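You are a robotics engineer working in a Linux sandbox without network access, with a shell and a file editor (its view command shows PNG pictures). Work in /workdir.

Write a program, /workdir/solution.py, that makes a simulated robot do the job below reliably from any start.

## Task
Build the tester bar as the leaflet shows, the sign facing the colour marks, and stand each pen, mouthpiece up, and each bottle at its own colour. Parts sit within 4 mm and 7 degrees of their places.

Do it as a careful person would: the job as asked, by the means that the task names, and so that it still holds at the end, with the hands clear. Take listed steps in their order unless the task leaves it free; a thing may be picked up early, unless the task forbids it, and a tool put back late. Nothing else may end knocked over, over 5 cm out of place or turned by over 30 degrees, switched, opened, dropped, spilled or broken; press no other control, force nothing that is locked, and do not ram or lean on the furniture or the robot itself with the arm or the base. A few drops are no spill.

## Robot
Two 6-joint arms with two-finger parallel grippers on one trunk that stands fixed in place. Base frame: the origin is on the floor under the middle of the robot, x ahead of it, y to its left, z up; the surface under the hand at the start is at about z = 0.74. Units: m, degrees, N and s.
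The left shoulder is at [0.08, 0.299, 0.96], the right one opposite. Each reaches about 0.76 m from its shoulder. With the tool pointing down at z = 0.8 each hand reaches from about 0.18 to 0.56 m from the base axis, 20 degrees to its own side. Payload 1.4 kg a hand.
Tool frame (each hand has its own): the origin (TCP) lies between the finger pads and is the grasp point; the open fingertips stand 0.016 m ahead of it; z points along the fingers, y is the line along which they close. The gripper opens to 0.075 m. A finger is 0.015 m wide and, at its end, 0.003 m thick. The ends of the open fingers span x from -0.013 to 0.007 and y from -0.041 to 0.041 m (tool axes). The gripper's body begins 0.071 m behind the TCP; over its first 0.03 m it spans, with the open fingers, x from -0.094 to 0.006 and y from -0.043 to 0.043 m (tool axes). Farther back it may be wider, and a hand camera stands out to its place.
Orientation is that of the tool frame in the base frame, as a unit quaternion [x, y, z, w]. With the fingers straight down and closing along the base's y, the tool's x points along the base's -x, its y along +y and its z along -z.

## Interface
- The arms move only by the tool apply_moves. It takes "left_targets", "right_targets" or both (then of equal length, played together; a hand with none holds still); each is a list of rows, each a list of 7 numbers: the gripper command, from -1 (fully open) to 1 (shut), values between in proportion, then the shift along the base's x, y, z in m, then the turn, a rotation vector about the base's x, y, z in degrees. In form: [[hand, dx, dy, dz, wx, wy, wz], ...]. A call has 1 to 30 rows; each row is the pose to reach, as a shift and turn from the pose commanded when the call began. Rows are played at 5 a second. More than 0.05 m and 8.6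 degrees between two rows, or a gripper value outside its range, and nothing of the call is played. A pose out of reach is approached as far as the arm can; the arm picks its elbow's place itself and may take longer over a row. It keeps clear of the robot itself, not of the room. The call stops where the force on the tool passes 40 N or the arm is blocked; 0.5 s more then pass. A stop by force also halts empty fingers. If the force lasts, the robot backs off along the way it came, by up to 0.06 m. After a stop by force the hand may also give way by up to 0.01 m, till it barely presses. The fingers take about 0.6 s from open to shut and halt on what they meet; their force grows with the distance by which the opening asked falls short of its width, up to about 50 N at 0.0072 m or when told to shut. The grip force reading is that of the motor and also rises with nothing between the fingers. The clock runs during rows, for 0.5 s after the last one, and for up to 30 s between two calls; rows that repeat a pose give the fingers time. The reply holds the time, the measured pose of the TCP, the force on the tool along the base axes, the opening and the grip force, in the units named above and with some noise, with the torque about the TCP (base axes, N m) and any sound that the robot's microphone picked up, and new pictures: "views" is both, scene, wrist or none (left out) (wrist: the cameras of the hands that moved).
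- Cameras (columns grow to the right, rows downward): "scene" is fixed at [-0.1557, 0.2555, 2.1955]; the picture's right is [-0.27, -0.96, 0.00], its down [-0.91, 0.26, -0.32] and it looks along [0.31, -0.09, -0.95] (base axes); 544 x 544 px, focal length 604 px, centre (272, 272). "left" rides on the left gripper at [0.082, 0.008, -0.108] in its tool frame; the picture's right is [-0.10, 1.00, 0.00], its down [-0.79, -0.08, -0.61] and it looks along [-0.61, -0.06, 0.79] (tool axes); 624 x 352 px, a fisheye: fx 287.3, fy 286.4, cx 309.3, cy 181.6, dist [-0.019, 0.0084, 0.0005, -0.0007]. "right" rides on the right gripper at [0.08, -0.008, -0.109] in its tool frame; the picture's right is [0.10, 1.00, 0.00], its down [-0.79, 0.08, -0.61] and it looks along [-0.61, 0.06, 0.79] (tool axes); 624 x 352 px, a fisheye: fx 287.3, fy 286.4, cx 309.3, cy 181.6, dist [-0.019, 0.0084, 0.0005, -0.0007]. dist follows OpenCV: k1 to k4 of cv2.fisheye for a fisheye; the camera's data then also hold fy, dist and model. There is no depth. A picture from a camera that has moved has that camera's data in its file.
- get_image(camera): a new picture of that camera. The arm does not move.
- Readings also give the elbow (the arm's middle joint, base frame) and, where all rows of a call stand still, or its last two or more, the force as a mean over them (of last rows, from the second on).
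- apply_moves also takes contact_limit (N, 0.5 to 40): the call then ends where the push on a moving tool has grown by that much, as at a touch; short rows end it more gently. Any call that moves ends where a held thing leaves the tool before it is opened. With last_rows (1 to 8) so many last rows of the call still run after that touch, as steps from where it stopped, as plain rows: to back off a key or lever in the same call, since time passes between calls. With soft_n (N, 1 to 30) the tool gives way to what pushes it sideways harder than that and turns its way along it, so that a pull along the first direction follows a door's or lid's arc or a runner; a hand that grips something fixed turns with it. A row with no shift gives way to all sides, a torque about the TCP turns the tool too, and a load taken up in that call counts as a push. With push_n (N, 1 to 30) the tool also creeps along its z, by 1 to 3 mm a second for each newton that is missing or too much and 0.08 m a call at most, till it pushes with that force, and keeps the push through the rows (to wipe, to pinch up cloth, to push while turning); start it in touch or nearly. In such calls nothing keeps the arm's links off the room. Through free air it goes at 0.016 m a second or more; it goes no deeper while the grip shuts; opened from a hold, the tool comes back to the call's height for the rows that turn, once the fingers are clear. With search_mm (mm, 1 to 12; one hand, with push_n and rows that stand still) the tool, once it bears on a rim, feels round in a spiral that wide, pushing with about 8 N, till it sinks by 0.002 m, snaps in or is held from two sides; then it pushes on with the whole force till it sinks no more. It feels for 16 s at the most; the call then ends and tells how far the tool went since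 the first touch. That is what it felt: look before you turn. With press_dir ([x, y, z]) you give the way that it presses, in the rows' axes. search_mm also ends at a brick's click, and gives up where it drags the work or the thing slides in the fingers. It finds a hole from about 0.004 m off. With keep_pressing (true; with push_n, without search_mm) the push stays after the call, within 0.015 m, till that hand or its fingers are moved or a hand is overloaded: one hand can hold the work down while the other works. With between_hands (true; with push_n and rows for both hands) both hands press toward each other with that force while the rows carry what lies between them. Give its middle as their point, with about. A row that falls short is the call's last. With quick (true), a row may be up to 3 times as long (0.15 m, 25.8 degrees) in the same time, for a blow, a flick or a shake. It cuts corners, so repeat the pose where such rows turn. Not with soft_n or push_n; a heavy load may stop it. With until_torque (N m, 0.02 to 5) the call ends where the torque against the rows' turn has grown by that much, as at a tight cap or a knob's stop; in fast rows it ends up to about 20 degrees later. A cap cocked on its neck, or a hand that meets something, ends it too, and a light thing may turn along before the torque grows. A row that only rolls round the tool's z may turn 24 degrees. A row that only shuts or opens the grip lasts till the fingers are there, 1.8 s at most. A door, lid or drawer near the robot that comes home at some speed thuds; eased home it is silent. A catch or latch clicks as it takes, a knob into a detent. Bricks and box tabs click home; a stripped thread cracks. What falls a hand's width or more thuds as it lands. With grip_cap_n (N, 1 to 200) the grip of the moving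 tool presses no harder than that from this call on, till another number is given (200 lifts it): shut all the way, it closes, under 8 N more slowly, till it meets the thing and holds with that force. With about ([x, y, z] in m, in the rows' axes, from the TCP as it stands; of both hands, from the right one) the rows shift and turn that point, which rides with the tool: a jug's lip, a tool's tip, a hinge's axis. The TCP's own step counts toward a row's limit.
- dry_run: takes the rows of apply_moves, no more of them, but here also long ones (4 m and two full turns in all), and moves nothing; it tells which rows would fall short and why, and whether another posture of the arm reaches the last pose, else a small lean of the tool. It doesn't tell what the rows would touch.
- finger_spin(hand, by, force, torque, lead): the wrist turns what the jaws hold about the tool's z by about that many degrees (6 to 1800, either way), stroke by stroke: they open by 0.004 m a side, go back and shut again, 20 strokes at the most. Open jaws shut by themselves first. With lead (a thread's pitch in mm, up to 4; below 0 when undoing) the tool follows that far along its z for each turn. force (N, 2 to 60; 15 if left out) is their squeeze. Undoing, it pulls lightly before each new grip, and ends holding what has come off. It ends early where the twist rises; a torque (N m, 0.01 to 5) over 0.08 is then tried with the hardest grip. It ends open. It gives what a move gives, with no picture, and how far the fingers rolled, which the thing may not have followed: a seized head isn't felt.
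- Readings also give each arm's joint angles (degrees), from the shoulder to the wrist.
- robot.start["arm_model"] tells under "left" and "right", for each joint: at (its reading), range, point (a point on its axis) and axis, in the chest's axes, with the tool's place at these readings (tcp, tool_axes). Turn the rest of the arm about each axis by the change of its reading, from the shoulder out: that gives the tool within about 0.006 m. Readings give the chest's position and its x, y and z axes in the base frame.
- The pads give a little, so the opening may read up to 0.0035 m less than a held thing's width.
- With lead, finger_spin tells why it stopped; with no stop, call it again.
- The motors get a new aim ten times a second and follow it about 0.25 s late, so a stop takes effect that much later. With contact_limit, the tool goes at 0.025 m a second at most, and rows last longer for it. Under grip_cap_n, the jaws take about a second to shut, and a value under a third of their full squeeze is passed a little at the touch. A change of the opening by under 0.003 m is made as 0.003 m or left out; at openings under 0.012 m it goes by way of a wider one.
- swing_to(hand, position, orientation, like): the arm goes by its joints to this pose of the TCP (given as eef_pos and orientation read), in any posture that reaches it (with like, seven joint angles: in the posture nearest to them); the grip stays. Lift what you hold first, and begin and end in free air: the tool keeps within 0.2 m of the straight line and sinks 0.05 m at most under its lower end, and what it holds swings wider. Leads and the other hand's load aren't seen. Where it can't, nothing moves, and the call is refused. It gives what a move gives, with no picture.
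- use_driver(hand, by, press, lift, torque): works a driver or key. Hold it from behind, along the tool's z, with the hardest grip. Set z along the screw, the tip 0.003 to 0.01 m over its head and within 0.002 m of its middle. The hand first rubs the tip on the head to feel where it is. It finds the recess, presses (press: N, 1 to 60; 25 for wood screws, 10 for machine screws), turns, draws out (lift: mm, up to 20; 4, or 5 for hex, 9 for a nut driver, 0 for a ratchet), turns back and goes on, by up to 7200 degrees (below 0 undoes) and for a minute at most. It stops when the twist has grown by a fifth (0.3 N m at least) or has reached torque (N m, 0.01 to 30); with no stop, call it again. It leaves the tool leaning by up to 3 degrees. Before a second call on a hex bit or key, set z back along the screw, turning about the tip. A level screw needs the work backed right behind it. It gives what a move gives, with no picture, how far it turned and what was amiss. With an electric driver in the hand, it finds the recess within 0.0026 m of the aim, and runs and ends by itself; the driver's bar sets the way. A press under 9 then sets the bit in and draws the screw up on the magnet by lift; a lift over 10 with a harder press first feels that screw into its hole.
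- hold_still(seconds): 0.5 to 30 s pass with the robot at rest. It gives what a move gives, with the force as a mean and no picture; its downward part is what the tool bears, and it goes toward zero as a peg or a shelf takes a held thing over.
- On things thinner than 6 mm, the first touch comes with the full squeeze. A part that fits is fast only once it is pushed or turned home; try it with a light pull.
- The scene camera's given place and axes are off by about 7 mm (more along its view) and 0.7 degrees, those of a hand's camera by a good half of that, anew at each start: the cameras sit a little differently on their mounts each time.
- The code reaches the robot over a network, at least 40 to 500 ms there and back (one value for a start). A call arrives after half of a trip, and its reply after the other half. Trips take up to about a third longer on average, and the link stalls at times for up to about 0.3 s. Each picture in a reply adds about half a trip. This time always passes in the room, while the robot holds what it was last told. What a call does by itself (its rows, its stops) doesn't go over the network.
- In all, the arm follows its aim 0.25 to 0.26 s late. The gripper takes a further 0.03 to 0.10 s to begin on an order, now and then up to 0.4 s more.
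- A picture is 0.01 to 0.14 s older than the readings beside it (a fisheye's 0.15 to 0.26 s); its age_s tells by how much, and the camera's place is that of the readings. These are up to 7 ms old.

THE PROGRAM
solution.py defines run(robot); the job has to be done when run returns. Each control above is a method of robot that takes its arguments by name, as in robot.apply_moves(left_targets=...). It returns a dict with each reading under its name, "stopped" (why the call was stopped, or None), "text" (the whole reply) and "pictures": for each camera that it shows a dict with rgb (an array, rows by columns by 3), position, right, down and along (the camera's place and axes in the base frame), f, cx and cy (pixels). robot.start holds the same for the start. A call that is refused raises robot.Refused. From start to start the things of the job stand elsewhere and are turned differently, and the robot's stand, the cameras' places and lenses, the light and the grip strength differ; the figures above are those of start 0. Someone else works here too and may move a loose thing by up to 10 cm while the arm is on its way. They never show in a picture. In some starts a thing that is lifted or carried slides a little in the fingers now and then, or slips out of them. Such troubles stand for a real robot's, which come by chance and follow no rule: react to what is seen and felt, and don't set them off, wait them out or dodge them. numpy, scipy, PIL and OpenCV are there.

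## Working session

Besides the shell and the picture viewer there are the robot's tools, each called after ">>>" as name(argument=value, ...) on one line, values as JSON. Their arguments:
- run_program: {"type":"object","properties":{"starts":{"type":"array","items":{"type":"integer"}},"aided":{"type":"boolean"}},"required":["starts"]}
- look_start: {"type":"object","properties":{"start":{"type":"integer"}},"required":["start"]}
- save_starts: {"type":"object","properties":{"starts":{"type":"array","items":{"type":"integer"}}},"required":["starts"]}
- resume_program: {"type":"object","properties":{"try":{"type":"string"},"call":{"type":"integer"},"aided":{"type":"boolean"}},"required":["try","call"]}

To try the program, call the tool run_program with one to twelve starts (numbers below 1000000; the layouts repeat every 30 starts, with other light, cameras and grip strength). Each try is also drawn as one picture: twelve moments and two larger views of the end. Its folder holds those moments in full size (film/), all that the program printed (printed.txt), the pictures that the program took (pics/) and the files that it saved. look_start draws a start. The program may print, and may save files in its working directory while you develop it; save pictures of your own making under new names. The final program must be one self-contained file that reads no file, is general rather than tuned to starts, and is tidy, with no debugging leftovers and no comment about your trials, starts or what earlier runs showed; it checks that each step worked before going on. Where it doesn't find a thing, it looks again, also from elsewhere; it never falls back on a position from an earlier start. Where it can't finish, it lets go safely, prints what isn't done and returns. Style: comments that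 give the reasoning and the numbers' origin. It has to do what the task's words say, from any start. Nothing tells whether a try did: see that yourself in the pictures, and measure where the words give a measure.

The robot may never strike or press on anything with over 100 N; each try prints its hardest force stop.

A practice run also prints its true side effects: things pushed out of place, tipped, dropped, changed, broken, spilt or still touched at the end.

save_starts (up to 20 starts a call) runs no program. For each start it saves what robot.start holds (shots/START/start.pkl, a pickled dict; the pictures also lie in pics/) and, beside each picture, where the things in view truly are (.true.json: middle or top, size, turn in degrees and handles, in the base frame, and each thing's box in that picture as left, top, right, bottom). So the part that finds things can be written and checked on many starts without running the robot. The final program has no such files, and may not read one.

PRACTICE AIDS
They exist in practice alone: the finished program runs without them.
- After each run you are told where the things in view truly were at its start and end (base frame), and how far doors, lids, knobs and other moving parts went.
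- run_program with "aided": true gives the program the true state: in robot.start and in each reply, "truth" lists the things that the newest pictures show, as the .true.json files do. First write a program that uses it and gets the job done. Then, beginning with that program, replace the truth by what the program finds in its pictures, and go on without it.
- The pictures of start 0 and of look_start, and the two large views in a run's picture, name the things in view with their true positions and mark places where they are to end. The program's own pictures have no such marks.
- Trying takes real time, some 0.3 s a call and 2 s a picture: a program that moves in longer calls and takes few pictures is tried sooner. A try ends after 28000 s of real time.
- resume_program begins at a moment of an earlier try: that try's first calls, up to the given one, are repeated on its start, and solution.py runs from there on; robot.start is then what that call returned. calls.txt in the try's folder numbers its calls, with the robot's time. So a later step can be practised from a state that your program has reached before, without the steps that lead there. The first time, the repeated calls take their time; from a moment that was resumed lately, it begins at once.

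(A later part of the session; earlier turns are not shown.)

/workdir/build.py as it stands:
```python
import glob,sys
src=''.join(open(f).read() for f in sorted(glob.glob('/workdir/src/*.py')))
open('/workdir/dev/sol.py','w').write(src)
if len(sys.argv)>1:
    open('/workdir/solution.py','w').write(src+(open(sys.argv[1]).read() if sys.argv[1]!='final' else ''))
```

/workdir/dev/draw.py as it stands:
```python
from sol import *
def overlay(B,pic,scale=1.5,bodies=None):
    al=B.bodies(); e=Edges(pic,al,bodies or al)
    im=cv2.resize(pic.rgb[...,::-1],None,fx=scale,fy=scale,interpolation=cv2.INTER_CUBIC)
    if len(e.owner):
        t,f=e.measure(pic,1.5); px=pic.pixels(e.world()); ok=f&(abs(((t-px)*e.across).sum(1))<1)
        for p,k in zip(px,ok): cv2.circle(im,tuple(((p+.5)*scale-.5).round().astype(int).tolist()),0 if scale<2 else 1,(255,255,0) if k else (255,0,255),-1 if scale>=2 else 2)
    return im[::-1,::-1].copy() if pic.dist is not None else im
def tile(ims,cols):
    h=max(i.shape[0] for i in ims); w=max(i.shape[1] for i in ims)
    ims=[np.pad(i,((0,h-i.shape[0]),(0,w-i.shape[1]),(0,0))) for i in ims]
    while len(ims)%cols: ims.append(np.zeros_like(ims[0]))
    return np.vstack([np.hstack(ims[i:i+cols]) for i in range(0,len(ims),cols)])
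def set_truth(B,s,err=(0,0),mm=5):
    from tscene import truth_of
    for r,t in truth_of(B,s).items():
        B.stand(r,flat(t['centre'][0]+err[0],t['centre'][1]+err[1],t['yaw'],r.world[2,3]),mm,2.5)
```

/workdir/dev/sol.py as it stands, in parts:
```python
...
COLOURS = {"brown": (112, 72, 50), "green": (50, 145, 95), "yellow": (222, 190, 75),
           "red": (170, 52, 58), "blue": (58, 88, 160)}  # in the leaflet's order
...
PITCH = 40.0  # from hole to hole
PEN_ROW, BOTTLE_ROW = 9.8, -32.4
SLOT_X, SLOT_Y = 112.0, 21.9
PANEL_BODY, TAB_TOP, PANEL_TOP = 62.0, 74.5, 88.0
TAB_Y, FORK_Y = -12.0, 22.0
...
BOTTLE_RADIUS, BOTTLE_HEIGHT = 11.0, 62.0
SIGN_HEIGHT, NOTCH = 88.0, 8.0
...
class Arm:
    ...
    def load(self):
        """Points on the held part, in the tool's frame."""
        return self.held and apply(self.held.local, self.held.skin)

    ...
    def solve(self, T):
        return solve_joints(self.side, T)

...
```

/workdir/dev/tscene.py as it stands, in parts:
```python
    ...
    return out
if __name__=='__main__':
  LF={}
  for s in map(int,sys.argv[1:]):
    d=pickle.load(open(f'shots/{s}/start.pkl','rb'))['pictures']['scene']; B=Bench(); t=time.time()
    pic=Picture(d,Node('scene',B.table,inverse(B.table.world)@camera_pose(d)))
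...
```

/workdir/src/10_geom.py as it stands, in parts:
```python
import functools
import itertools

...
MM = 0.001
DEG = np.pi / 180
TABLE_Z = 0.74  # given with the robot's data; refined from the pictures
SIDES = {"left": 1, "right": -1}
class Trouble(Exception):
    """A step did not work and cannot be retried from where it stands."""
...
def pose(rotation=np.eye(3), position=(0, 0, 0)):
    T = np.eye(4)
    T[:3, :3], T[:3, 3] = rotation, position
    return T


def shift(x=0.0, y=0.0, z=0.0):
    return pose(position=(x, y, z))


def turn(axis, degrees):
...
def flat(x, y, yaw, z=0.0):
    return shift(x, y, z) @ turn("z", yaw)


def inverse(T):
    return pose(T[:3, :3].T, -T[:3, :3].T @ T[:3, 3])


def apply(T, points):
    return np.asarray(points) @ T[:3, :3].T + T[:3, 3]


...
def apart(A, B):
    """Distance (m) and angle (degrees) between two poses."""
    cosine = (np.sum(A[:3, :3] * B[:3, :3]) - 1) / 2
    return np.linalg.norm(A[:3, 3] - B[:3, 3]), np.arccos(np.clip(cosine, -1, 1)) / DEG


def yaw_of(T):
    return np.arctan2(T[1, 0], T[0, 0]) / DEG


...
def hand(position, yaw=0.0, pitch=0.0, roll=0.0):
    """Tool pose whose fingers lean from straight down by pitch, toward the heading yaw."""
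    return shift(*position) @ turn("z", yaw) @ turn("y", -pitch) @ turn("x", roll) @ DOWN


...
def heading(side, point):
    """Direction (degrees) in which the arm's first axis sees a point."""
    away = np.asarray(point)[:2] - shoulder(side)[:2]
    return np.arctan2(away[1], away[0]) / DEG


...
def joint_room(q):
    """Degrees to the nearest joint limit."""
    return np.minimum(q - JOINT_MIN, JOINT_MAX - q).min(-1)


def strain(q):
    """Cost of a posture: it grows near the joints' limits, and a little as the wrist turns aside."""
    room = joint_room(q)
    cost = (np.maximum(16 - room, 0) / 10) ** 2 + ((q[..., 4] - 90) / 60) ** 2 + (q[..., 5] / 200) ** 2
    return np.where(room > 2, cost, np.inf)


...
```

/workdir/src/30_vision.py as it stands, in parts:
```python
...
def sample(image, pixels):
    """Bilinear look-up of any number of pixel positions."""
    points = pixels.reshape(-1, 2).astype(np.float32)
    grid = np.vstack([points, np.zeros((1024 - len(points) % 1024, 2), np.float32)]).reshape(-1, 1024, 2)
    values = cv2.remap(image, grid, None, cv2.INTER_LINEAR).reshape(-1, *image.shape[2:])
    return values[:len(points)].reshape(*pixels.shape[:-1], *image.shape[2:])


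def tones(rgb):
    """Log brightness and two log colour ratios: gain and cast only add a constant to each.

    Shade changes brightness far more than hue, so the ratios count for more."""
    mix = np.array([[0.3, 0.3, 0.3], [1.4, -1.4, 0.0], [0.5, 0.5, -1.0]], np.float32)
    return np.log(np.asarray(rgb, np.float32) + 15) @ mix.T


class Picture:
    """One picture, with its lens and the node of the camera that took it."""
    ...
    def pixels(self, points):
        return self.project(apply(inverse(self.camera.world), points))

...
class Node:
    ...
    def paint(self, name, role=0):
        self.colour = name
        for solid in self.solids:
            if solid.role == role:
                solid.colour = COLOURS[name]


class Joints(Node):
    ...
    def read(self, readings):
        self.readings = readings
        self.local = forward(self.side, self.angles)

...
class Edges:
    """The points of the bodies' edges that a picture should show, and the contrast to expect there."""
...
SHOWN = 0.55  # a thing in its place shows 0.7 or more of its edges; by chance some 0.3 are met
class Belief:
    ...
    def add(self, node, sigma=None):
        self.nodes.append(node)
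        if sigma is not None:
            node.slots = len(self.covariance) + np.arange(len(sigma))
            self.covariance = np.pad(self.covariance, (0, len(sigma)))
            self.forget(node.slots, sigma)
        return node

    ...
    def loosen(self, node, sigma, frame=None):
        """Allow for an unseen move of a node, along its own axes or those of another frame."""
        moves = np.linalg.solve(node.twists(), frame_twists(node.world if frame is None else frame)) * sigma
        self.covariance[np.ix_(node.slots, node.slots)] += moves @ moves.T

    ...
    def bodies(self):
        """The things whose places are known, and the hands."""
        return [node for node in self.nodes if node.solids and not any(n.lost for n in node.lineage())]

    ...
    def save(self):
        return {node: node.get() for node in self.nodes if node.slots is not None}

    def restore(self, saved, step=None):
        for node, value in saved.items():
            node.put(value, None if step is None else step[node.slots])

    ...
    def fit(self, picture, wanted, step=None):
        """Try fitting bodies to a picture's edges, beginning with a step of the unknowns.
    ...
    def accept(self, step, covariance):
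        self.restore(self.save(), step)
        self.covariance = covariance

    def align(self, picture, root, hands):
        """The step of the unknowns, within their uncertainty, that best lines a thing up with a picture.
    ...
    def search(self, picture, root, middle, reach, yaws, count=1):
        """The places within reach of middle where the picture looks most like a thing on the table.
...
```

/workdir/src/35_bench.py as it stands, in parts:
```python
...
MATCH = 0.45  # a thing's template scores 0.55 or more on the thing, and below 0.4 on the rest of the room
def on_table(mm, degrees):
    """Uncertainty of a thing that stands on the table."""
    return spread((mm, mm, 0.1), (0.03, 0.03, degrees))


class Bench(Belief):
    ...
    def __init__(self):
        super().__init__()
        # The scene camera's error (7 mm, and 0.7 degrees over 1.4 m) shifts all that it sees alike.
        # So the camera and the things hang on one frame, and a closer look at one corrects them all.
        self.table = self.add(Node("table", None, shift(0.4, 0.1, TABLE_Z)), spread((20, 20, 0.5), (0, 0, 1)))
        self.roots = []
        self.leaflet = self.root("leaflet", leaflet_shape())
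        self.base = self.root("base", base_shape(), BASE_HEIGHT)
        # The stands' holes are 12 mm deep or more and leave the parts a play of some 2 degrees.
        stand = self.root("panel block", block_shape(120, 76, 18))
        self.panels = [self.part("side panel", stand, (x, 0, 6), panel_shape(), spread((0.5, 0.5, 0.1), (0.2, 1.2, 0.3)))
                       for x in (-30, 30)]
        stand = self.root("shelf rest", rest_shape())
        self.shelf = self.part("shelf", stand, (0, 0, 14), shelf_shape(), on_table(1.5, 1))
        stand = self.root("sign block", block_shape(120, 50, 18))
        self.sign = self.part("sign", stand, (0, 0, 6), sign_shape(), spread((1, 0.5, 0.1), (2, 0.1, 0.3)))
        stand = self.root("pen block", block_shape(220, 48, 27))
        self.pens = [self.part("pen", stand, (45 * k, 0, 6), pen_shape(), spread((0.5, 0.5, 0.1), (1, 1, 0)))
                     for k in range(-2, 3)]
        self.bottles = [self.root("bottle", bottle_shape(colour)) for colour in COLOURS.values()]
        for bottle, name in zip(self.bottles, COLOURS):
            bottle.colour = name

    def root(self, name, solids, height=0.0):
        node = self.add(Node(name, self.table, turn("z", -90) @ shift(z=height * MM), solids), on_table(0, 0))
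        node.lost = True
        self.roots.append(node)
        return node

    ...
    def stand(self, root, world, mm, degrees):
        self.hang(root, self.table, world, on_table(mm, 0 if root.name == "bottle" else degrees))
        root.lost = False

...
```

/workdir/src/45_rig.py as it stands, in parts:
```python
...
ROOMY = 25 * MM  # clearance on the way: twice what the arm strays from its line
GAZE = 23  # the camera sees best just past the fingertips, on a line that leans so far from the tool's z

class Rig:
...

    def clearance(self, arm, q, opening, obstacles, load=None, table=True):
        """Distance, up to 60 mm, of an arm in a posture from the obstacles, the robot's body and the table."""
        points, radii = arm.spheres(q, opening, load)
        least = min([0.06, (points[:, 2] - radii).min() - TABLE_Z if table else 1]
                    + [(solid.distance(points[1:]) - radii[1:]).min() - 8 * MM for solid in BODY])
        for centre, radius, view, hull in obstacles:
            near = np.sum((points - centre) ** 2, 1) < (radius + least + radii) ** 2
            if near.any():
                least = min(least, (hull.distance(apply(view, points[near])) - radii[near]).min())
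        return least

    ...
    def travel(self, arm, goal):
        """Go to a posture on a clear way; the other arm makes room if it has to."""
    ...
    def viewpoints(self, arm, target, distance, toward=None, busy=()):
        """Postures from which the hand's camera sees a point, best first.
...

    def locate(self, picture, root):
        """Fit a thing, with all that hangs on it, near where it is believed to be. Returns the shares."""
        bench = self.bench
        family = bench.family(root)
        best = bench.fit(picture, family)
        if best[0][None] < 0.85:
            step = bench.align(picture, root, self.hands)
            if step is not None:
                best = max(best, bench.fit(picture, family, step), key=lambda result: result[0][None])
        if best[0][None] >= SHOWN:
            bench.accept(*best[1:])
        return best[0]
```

View /workdir/v/a.png

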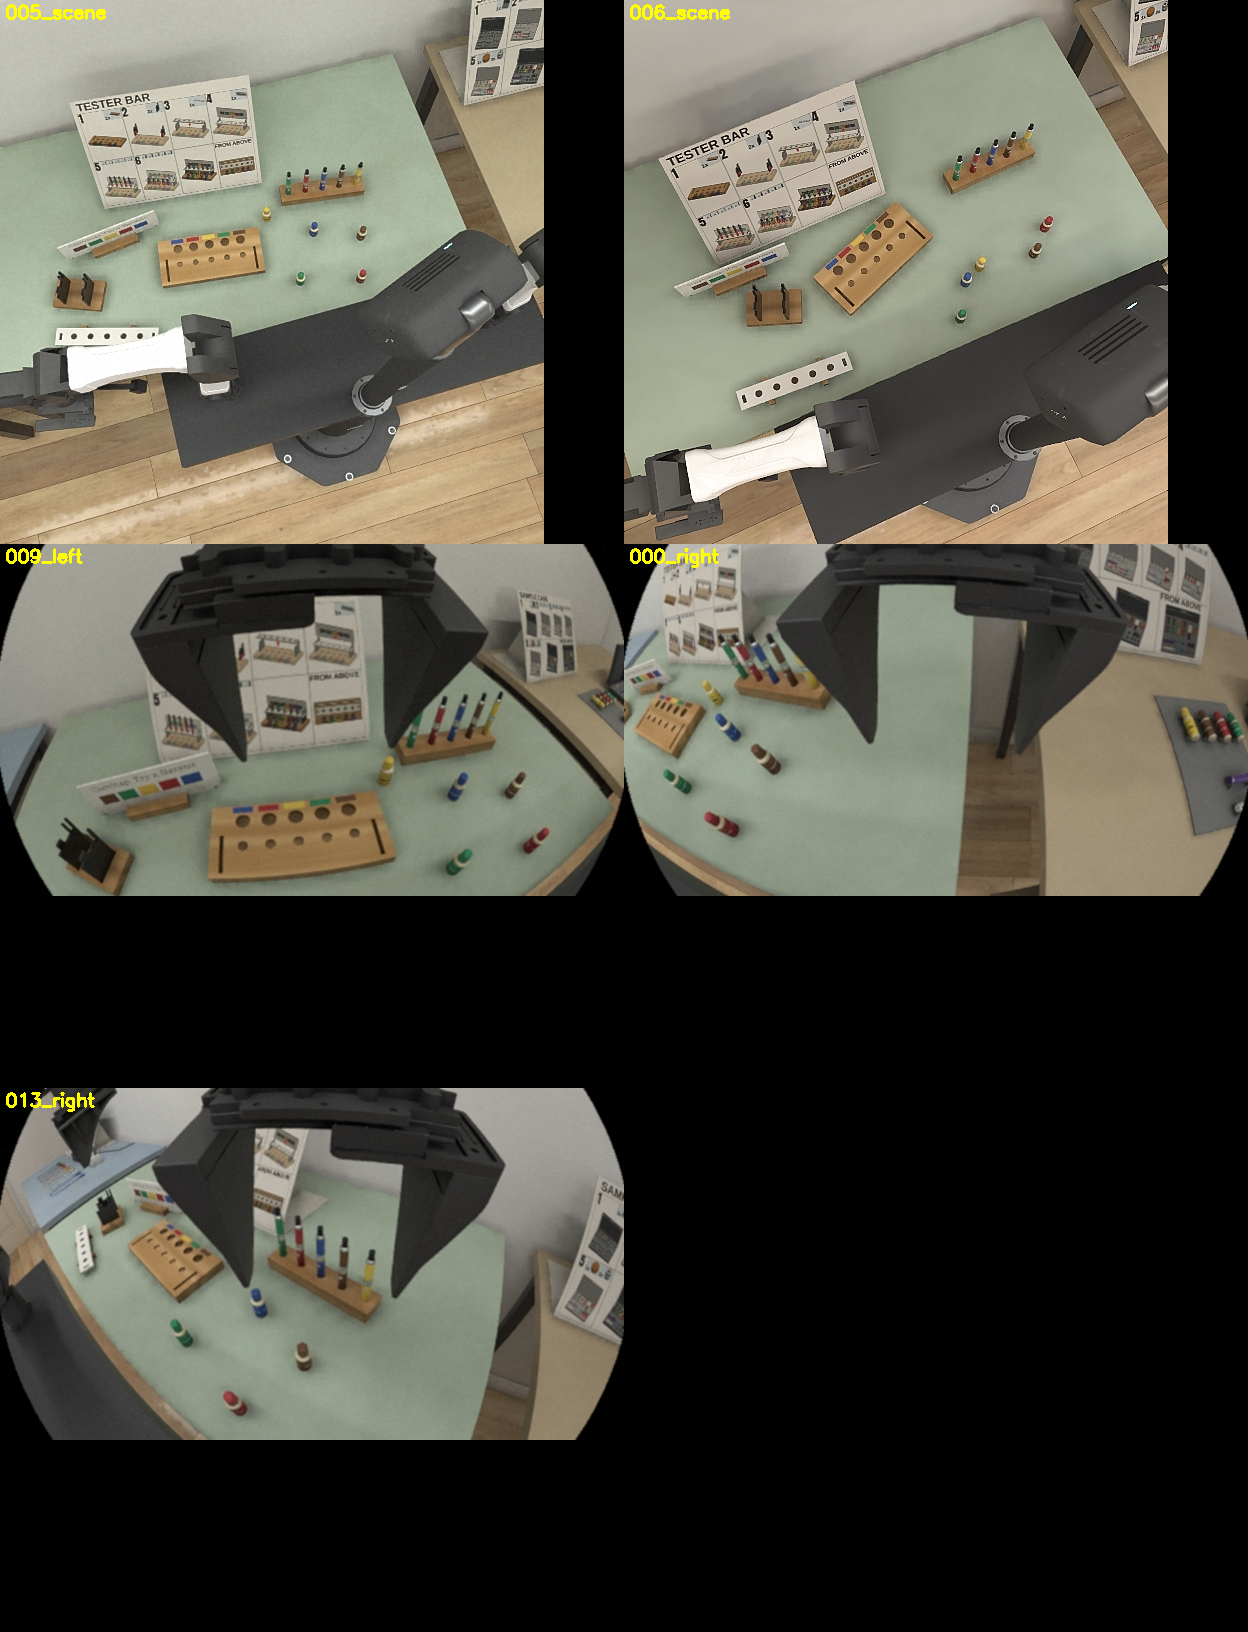

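```bash
cd /workdir && python3 - <<'E'
p='src/45_rig.py'; s=open(p).read()
s=s.replace('''    def clearance(self, arm, q, opening, obstacles, load=None, table=True):''','''    def clearance(self, arm, q, opening, obstacles, load=None, floor=TABLE_Z):''').replace('''(points[:, 2] - radii).min() - TABLE_Z if table else 1]''','''(points[:, 2] - radii).min() - floor]''')
a=s.index('    def locate(')
s=s[:a]+'''    def locate(self, picture, root, slack=None, frame=None):
        """Fit a thing, with all that hangs on it, to a picture. Returns the share of its edges that it shows.

        It is tried where it is believed to be and, unless that fits well, moved within some slack."""
        bench = self.bench
        family = bench.family(root)
        best = bench.fit(picture, family)
        if best[0][None] < 0.9:
            tight = bench.covariance.copy()
            if slack is not None:
                bench.loosen(root, slack, frame)
            step = bench.align(picture, root, self.hands)
            moved = best if step is None else bench.fit(picture, family, step)
            best = moved if moved[0][None] > best[0][None] + 0.04 else best
            bench.covariance = tight
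        if best[0][None] >= SHOWN:
            bench.accept(*best[1:])
        self.shares = best[0]
        return best[0][None]

    def in_view(self, picture, root):
        """Whether a picture should show enough of a thing's edges to place it by."""
        return len(Edges(picture, self.bench.bodies(), self.bench.family(root)).owner) >= 30

    def find(self, picture, root):
        """Place a thing that stands on the table, even if someone has moved it. Returns whether that worked."""
        bench, round_ = self.bench, root.name == "bottle"
        bench.loosen(root, on_table(0.5, 0 if round_ else 0.2))
        share = self.locate(picture, root, on_table(8, 0 if round_ else 4))
        if share >= SURE:
            return True
        saved, covariance = bench.save(), bench.covariance.copy()
        yaws = yaw_of(root.world) + (np.zeros(1) if round_ else np.arange(-48, 49, 12))
        for score, world in bench.search(picture, root, root.world[:2, 3], (0.115, 0.115), yaws, 2):
            bench.stand(root, world, 5, 2.5)
            if score > MATCH and self.locate(picture, root) > max(share + 0.08, SHOWN):
                return True
            bench.restore(saved)
            bench.covariance = covariance.copy()
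        return share >= SHOWN

    def look_at(self, root, arm, picture=None):
        """Place a thing with a hand's camera: from where it is and, failing that, from elsewhere."""
        if picture and self.find(picture, root):
            return picture
        family = self.bench.family(root)
        target = np.mean([apply(body.world, body.centre) for body in family], 0)
        for turn_ in (0, 40, -40):
            for q in itertools.islice(self.viewpoints(arm, target, 0.27, heading(arm.side, target) + turn_), 1):
                self.travel(arm, q)
                picture = self.picture(arm)
                if self.find(picture, root):
                    return picture
        root.lost = True
        raise Trouble(f"the {root.name} is not where it was")
'''
s=s.replace("GAZE = 23","SURE = 0.72  # with so many of its edges shown, a thing is not sought elsewhere\nGAZE = 23")
open(p,'w').write(s)
E
cat > src/50_plan.py <<'E'


# ---------------------------------------------------------------- ways to handle each kind of part

DEPTH = 12.0  # of the base's holes and slots


class Kind:
    """How a kind of part is gripped and brought to its seat. Lengths are given in mm.

    The joints stick, so the hand is only good to 1.5 mm, while the fits leave 0.3 to 0.5 mm. So a part
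    comes down leaning and a little short, till its low corner dips into the hole. It is then drawn against
    the hole's wall, which centres it, as the wrist is soft, and only then set upright and pushed home."""

    def __init__(self, width, opening, grasps, lift, rim, half, short, leans, spins=(0,), seat_spins=(0,), tips=(0,)):
        self.width, self.opening = width * MM, opening * MM
        self.rim = rim * MM  # how far above its seat the part first meets it
        self.half, self.short = np.array(half) * MM, np.array(short) * MM  # of what enters, along x and y
        self.grasps = [hand(np.array(point) * MM, yaw, pitch) for _, point, yaw, pitch in grasps]
        self.picks, self.puts = list(itertools.product(spins, tips)), list(itertools.product(seat_spins, leans))
        self.pick_costs = np.array([[grasp[0] + tip / 6 for _, tip in self.picks] for grasp in grasps])
        self.put_costs = np.array([(min(abs(spin), 180 - spin) / 20) ** 2 for spin, _ in self.puts])
        self.pick_poses = np.array([[self.pick_way(grasp, *pick, lift * MM) for pick in self.picks] for grasp in self.grasps])
        self.put_poses = np.array([[self.put_way(grasp, *put) for put in self.puts] for grasp in self.grasps])

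    @staticmethod
    def pick_way(grasp, spin, tip, lift):
        """Tool poses in the part's frame: standing off, at the part, holding it, having drawn it out.

        A sign beyond the upright hand's reach is tipped toward the robot, about its block's front edge."""
        edge = shift(0, -25 * MM, -6 * MM)
        tipped = edge @ turn("x", tip) @ inverse(edge)
        entry = pose((tipped @ grasp)[:3, :3], grasp[:3, 3])
        poses = [entry @ shift(z=-0.055), entry, tipped @ grasp, tipped @ shift(z=lift) @ grasp]
        return turn("z", spin) @ np.array(poses)

    def corner(self, lean):
        return np.r_[np.sign(lean) * self.half, 0]

    def leaning(self, lean, part, short, height):
        """The part in its seat's frame, at a part of its lean, its low corner so short and so high over the rim."""
        corner = self.corner(lean)
        place = corner + np.r_[-np.sign(lean) * self.short * short, self.rim + height]
        return shift(*place) @ turn("y", lean[0] * part) @ turn("x", -lean[1] * part) @ shift(*-corner)

    def put_way(self, grasp, spin, lean):
        """Tool poses in the seat's frame: hovering, dipping in, upright, home, withdrawn."""
        poses = [self.leaning(lean, 1, 1, 0.025) @ grasp, self.leaning(lean, 1, 0, 0) @ grasp,
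                 shift(z=self.rim) @ grasp, grasp, grasp @ shift(z=-0.05)]
        return turn("z", spin) @ np.array(poses)


# A grasp is its cost, the TCP in the part's frame, and the hand's heading and pitch there. The heights
# keep the fingertips, 17 mm on, clear of the table (shelf), the shelf (pen) and the base (panel, bottle).
ROUND = dict(spins=range(0, 360, 12), seat_spins=(0, -10, 10, -22, 22))
KINDS = {
    "side panel": Kind(6, 26, [((pitch / 45) ** 2, (0, -4, 46), yaw, pitch) for yaw in (90, -90) for pitch in (0, 15, 30, 45)],
                       lift=35, rim=DEPTH, half=(3, 30), short=(2.5, 4), leans=list(itertools.product((-11, 11), (-6, 6)))),
    "shelf": Kind(42, 62, [((pitch / 35) ** 2, (0, 0, 6.5), 0, pitch) for pitch in (0, 15, 30, -15, -30)],
                  lift=30, rim=TAB_TOP - PANEL_BODY, half=(0, 8.5), short=(0, -2.5), leans=[(0, -9)],
                  spins=(0, 180), seat_spins=(0, 180)),
    "sign": Kind(4, 26, [((pitch / 35) ** 2, (0, 0, 78), yaw, pitch) for yaw in (0, 180) for pitch in range(-45, 46, 15)],
                 lift=30, rim=PANEL_TOP - PANEL_BODY + NOTCH, half=(0, 2), short=(0, 1.5), leans=[(0, -12), (0, 12)],
                 tips=range(0, 31, 3)),
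    "pen": Kind(14, 32, [(((pitch - 30) / 22) ** 2, (0, 0, 95), 90, pitch) for pitch in range(25, 66, 5)],
                lift=45, rim=PANEL_BODY + 6, half=(0, 7), short=(0, 3), leans=[(0, -12)], **ROUND),
    "bottle": Kind(14.6, 32, [(((pitch - 40) / 20) ** 2, (0, 0, 52), 90, pitch) for pitch in (35, 42, 50)],
                   lift=30, rim=DEPTH, half=(0, 11), short=(0, 3.5), leans=[(0, -12)], **ROUND),
}

Plan = collections.namedtuple("Plan", "cost arm grasp pick put")

# The base is too wide for the fingers. They go 5 mm into two bottle holes, or into one and before the front edge.
BASE_GRIPS = [(opening * MM, hand(np.array([x, y, -5]) * MM, yaw + flip, pitch) @ shift(z=-0.016), cost + (pitch - 15) ** 2 / 900)
              for xs, y, yaw, opening, cost in (((-40, 0, 40), BOTTLE_ROW, 90, 75, 0), ((-80, -40, 0, 40, 80), -52, 0, 36, 0.5))
              for x in xs for flip in (0, 180) for pitch in (0, 18, 36)]


class Planner(Rig):
    """Chooses the arm and the grasp for each part, and where the base is to lie for all of them."""

    def seat(self, part):
        """The part's place in the base's frame, as the leaflet shows it."""
        if part.name == "side panel":
            place = (SLOT_X * (2 * self.bench.panels.index(part) - 1), SLOT_Y, -DEPTH)
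        elif part.name == "shelf":
            place = (0, SLOT_Y + TAB_Y, PANEL_BODY - DEPTH)
        elif part.name == "sign":
            place = (0, SLOT_Y + FORK_Y, PANEL_BODY - DEPTH - NOTCH)
        else:
            place = (PITCH * (list(COLOURS).index(part.colour) - 2), PEN_ROW if part.name == "pen" else BOTTLE_ROW, -DEPTH)
        return shift(*np.array(place) * MM)

    def penalty(self, arm, postures, opening, obstacles):
        """Cost of passing near things; some grasps are meant to come within 4 mm of the table."""
        least = min(self.clearance(arm, q, opening, obstacles, floor=TABLE_Z - 0.01) for q in postures)
        return np.inf if least < 2.5 * MM else max(0, 1 - least / (14 * MM)) ** 2 * 5

    def choose(self, part, seat):
        """The cheapest way to bring a part to a seat, or None. Room is only checked for the favourites."""
        kind = KINDS[part.name]
        obstacles = self.obstacles([part] + [part.parent] * (part.parent is not self.bench.base))
        postures = [np.array([arm.solve(T @ poses) for arm in self.arms])
                    for T, poses in ((part.world, kind.pick_poses), (seat, kind.put_poses))]
        costs = [strain(q).max(-1) + own for q, own in zip(postures, (kind.pick_costs, kind.put_costs))]
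        checked = set()
        while True:
            total = costs[0].min(-1) + costs[1].min(-1)
            k, grasp = np.unravel_index(total.argmin(), total.shape)
            if total[k, grasp] == np.inf:
                return None
            best = [(stage, k, grasp, costs[stage][k, grasp].argmin()) for stage in (0, 1)]
            if checked.issuperset(best):
                return Plan(total[k, grasp], self.arms[k], grasp, best[0][3], best[1][3])
            stage, *index = next(option for option in best if option not in checked)
            costs[stage][tuple(index)] += self.penalty(self.arms[k], postures[stage][tuple(index)], kind.opening, obstacles)
            checked.add((stage, *index))

    def rehearse(self, parts, base_pose, skip=()):
        """Cost of bringing these parts to the base if it lay there, and some bottles stood elsewhere."""
        base = self.bench.base
        kept = [(node, node.parent, node.local, node.lost) for node in [base, *parts, *skip]]
        base.local, total = inverse(base.parent.world) @ base_pose, 0.0
        for bottle in skip:
            bottle.lost = True
        for part in parts:
            if part not in skip and total < np.inf:
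                plan = self.choose(part, base_pose @ self.seat(part))
                total += np.inf if plan is None else plan.cost
                part.parent, part.local = base, self.seat(part)
        for node, node.parent, node.local, node.lost in kept:
            pass
        return total

    def outline(self, root):
        """Points round a thing's shadow on the table."""
        corners = np.vstack([apply(body.world, body.corners)[:, :2] for body in self.bench.family(root)])
        corners = corners[ConvexHull(corners).vertices]
        return np.vstack([np.linspace(a, b, int(np.linalg.norm(b - a) / 0.01) + 1, endpoint=False)
                          for a, b in zip(corners, np.roll(corners, -1, 0))])

    @staticmethod
    def base_gaps(poses, points):
        """Distances of points on the table from the base's outline, for each of its poses."""
        local = (points - poses[:, None, :2, 3]) @ poses[:, :2, :2]
        beyond = np.abs(local) - (0.13, 0.06)
        return np.linalg.norm(np.maximum(beyond, 0), axis=-1) + np.minimum(beyond.max(-1), 0)

    def plan_slide(self, parts):
        """The poses through which to slide the base to a good place, and the bottles that are in its way."""
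        bench, now = self.bench, self.bench.base.world
        axes = [c + 0.015 * np.arange(min((low - c) // 0.015, 0), max((high - c) // 0.015, 0) + 1)
                for c, low, high in zip(now[:2, 3], (0.27, -0.08), (0.54, 0.36))] + [yaw_of(now) + np.arange(0, 360, 7.5)]
        poses = np.array([flat(*place, now[2, 3]) for place in itertools.product(*axes)])
        start = np.abs(poses - now).sum((1, 2)).argmin()
        standing = [root for root in bench.roots if root.parent is bench.table and not root.lost and root is not bench.base]
        bottles = [root for root in standing if root.name == "bottle"]
        points = np.vstack([self.outline(root) for root in standing if root not in bottles])
        gap = np.concatenate([self.base_gaps(some, points).min(1) for some in np.array_split(poses, 60)])
        bottle_gaps = self.base_gaps(poses, np.reshape([bottle.world[:2, 3] for bottle in bottles], (-1, 2))) - BOTTLE_RADIUS * MM
        # The dragged base strays by about a centimetre. Its middle has to stay well on the table.
        free = (gap > min(6 * MM, gap[start] - MM)) & (bench.over_table(poses[:, :2, 3]) > min(0.05, bench.over_table(now[:2, 3]) - MM))
        toll = 1 + 12 * np.maximum(1 - gap / 0.02, 0) ** 2 + 2 * (bottle_gaps < 0.02).sum(1)
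        grid = np.arange(len(poses)).reshape([len(axis) for axis in axes])
        links = []
        for step in itertools.product((-1, 0, 1), repeat=3):
            inner = tuple(slice(max(k, 0), n + min(k, 0)) for k, n in zip(step[:2], grid.shape))
            a, b = grid[inner].ravel(), np.roll(grid, step, (0, 1, 2))[inner].ravel()
            links.append(np.c_[a, b, np.linalg.norm(step) * (toll[a] + toll[b]) / 2][free[a] & free[b] & (a != b)])
        a, b, length = np.vstack(links).T
        lengths, before = dijkstra(coo_matrix((length, (a.astype(int), b.astype(int))), (len(poses),) * 2),
                                   indices=start, return_predecessors=True)
        # Where it is to stay, all of its holes have to be over the table, and the marks toward the robot.
        holes = poses @ np.array([[x, y, 0, 1] for x in (-0.11, 0.11) for y in (-0.03, 0.04)]).T
        goals = np.flatnonzero((lengths < np.inf) & (poses[:, 0, 1] > 0) & (poses[:, 0, 3] < 0.5)
                               & (bench.over_table(holes[:, :2].transpose(0, 2, 1)).min(1) > 0))
        costs = 0.06 * lengths[goals] + 1.5 * (bottle_gaps[goals] < 0.035).sum(1) + 3 * np.maximum(1 - gap[goals] / 0.03, 0)
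        for part in parts:
            kind, seats = KINDS[part.name], poses[goals] @ self.seat(part)
            cheapest = np.full(len(goals), np.inf)
            for arm in self.arms:
                picks = (strain(arm.solve(part.world @ kind.pick_poses)).max(-1) + kind.pick_costs).min(1)
                for grasp in np.flatnonzero(picks < picks.min() + 2):
                    q = arm.solve(seats[:, None, None] @ kind.put_poses[grasp, :4, ::3])
                    cheapest = np.minimum(cheapest, picks[grasp] + (strain(q).max(-1) + kind.put_costs[:4]).min(1))
            goals, costs = goals[cheapest < np.inf], (costs + cheapest)[cheapest < np.inf]
        # So far only reach was weighed; the best of these places are rehearsed with all that stands around.
        tried, options = [], []
        for goal in goals[np.argsort(costs)]:
            if len(options) == 3 or len(tried) == 40:
                break
            if any(np.all(np.less(apart(poses[goal], other), (0.025, 10))) for other in tried):
                continue
            tried.append(poses[goal])
            way = [goal]
            while way[0] != start:
                way.insert(0, before[way[0]])
            blocking = [bottle for bottle, gaps in zip(bottles, bottle_gaps[way].T)
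                        if len(way) > 1 and (gaps.min() < min(0.016, gaps[0] - MM) or gaps[-1] < 0.025)]
            cost = self.rehearse(parts, poses[goal], blocking) + 0.06 * lengths[goal] + 2.5 * len(blocking)
            if cost < np.inf:
                options.append((cost, poses[way], blocking))
        if not options:
            raise Trouble("there is no place for the base from which all parts can be reached")
        return min(options, key=lambda option: option[0])[1:]

    def plan_stroke(self, way):
        """The grip that takes the base farthest along its way: the arm, the opening, the grip, the poses."""
        obstacles, options = self.obstacles([self.bench.base]), []
        for arm, (opening, grip, cost) in itertools.product(self.arms, BASE_GRIPS):
            q = arm.solve(np.r_[[way[0] @ shift(z=0.045) @ grip], way @ grip])
            good = np.cumprod((joint_room(q) > 6) & (np.abs(q[:, 4] - 90) < 40)).sum()
            if good > 2:
                options.append((good - 2 * cost - 2 * strain(q[:good]).mean(), good, arm, opening, grip, q))
        best = (-np.inf,)
        for merit, good, arm, opening, grip, q in sorted(options, key=lambda option: -option[0]):
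            if merit > best[0]:
                # What stands on the base rides along, so it only counts at the first pose.
                clear = next((k for k in range(good) if self.clearance(
                    arm, q[k], opening, obstacles if k < 2 else self.obstacles(self.bench.family(self.bench.base))) < 6 * MM), good)
                if clear > 2 and merit - good + clear > best[0]:
                    best = (merit - good + clear, arm, opening, grip, way[:clear - 1])
        if len(best) == 1:
            raise Trouble("no hand can get a hold of the base")
        return best[1:]
E
python3 - <<'E'
p='/workdir/src/10_geom.py'; s=open(p).read()
s=s.replace("import functools\n","import collections\nimport functools\n")
open(p,'w').write(s)
p='/workdir/src/35_bench.py'; s=open(p).read()
s+='''
    def measure_table(self, picture):
        """Take the table's extent as the hull of the things on it and of the even colour round them."""
        feet = np.vstack([apply(root.world, root.corners) for root in self.roots if not root.lost])
        grid = np.stack(np.meshgrid(np.arange(0.1, 0.62, 0.01), np.arange(-0.6, 0.8, 0.01), [TABLE_Z]), -1)[:, :, 0]
        self.edges = ConvexHull(feet[:, :2]).equations
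        among, seen = self.over_table(grid[..., :2]) > 0, tones(sample(picture.smooth, picture.pixels(grid)))
        alike = (np.abs(seen - np.median(seen[among], 0)) < (0.4, 0.07, 0.07)).all(-1)
        _, patches = cv2.connectedComponents(cv2.morphologyEx(alike.astype(np.uint8), cv2.MORPH_OPEN, np.ones((3, 3))))
        top = np.isin(patches, patches[among]) & (patches > 0)
        self.edges = ConvexHull(np.vstack([feet, grid[top]])[:, :2]).equations

    def over_table(self, points):
        """How far points lie inside the table's edge."""
        return -(points @ self.edges[:, :2].T + self.edges[:, 2]).max(-1)
'''
open(p,'w').write(s)
E
cat > dev/tplan.py <<'E'
import sys; sys.path.insert(0,'/workdir/dev')
from draw import *
import pickle,time
LF={**pickle.load(open('dev/leaflets0.pkl','rb')),**pickle.load(open('dev/leaflets15.pkl','rb'))}
LF[6]=flat(.66,.1,-93,.74); LF[10]=flat(.62,.2,-90,.74); LF[16]=flat(.611,.358,-99,.74)
def setup(s,cls=Planner):
    class R: start=pickle.load(open(f'shots/{s}/start.pkl','rb'))
    P=cls(R); B=P.bench; set_truth(B,s); B.stand(B.leaflet,LF[s],5,2)
    for p,c in zip(B.pens,['green','red','blue','brown','yellow']): p.paint(c)
    if yaw_of(B.pens[0].parent.world)>0: print('flip')
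    B.measure_table(Picture(R.start['pictures']['scene'],P.overhead)); return P,B
def plot(P,way,s):
    B=P.bench; im=np.full((330,480,3),255,'u1'); px=lambda p:np.c_[(.75-p[:,1])*400,(.9-p[:,0])*400].astype(int)
    g=np.stack(np.meshgrid(.75-np.arange(480)/400,.9-np.arange(330)/400)[::-1],-1); im[B.over_table(g)>0]=(215,235,215)
    for r in B.roots: cv2.polylines(im,[px(P.outline(r))],True,(0,0,0))
    c=np.array([[-.13,-.06,0],[.13,-.06,0],[.13,.06,0],[-.13,.06,0]])
    for W in way[1::2]: cv2.polylines(im,[px(apply(W,c))],True,(200,170,170))
    cv2.polylines(im,[px(apply(way[-1],c))],True,(0,0,255),2); cv2.putText(im,str(s),(3,20),0,.7,(0,0,255),2); return im
if __name__=='__main__':
  ims=[]
  for s in map(int,sys.argv[1:]):
    P,B=setup(s); t=time.time(); parts=[*B.panels,B.shelf,B.sign,*B.pens,*B.bottles]
    try:
        way,block=P.plan_slide(parts); im=plot(P,way,s); g=way[-1]; n=[]; w=way; t=time.time()-t
        for b in block: b.lost=True
        while len(w)>1:
            B.stand(B.base,w[0],1,1); arm,op,grip,ww=P.plan_stroke(w); n.append(arm.side[0]+str(len(ww)-1)); w=w[len(ww)-1:]
        print(s,'%.0fs'%t,g[:2,3].round(2),round(yaw_of(g)),'steps',len(way),'block',len(block),n,'cost %.1f'%P.rehearse(parts,g,block),flush=True)
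    except Trouble as e: print(s,e,flush=True); im=plot(P,[B.base.world],s)
    ims.append(im)
  cv2.imwrite('v/p%s.png'%sys.argv[1],tile(ims,4))
E
python3 build.py; export OMP_NUM_THREADS=1; (timeout 550 python3 dev/tplan.py $(seq 0 5) > /tmp/a.txt 2>&1 &  timeout 550 python3 dev/tplan.py $(seq 6 11) > /tmp/b.txt 2>&1; wait); cat /tmp/a.txt /tmp/b.txt
```

```text
0 18s [0.3 0.2] -15 steps 14 block 0 ['l13'] cost 18.8
1 8s [0.3 0.1] -25 steps 10 block 0 ['l9'] cost 18.2
2 10s [0.4 0.2] -117 steps 9 block 0 ['l8'] cost 26.1
3 11s [0.4 0.1] -39 steps 21 block 0 ['l20'] cost 14.7
4 12s [0.4 0.1] -44 steps 22 block 0 ['l21'] cost 17.4
5 8s [0.4 0.2] -44 steps 10 block 0 ['l9'] cost 21.6
6 12s [0.4 0.2] -101 steps 12 block 0 ['l11'] cost 13.9
7 15s [0.4 0.1] -48 steps 8 block 1 ['r7'] cost 17.9
8 14s [0.4 0.1] -35 steps 5 block 0 ['r4'] cost 19.3
9 12s [0.4 0.1] -44 steps 16 block 0 ['l15'] cost 17.4
10 11s [0.3 0.2] -22 steps 6 block 0 ['l5'] cost 18.7
11 10s [0.4 0.2] -33 steps 7 block 0 ['l6'] cost 19.6
```

```bash
cd /workdir && wc -l src/*.py && cat build.py
```

```text
  187 src/10_geom.py
  175 src/20_shapes.py
  478 src/30_vision.py
   89 src/35_bench.py
  141 src/40_arm.py
  180 src/45_rig.py
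  225 src/50_plan.py
 1475 total
import glob,sys
src=''.join(open(f).read() for f in sorted(glob.glob('/workdir/src/*.py')))
open('/workdir/dev/sol.py','w').write(src)
if len(sys.argv)>1:
    open('/workdir/solution.py','w').write(src+(open(sys.argv[1]).read() if sys.argv[1]!='final' else ''))
```

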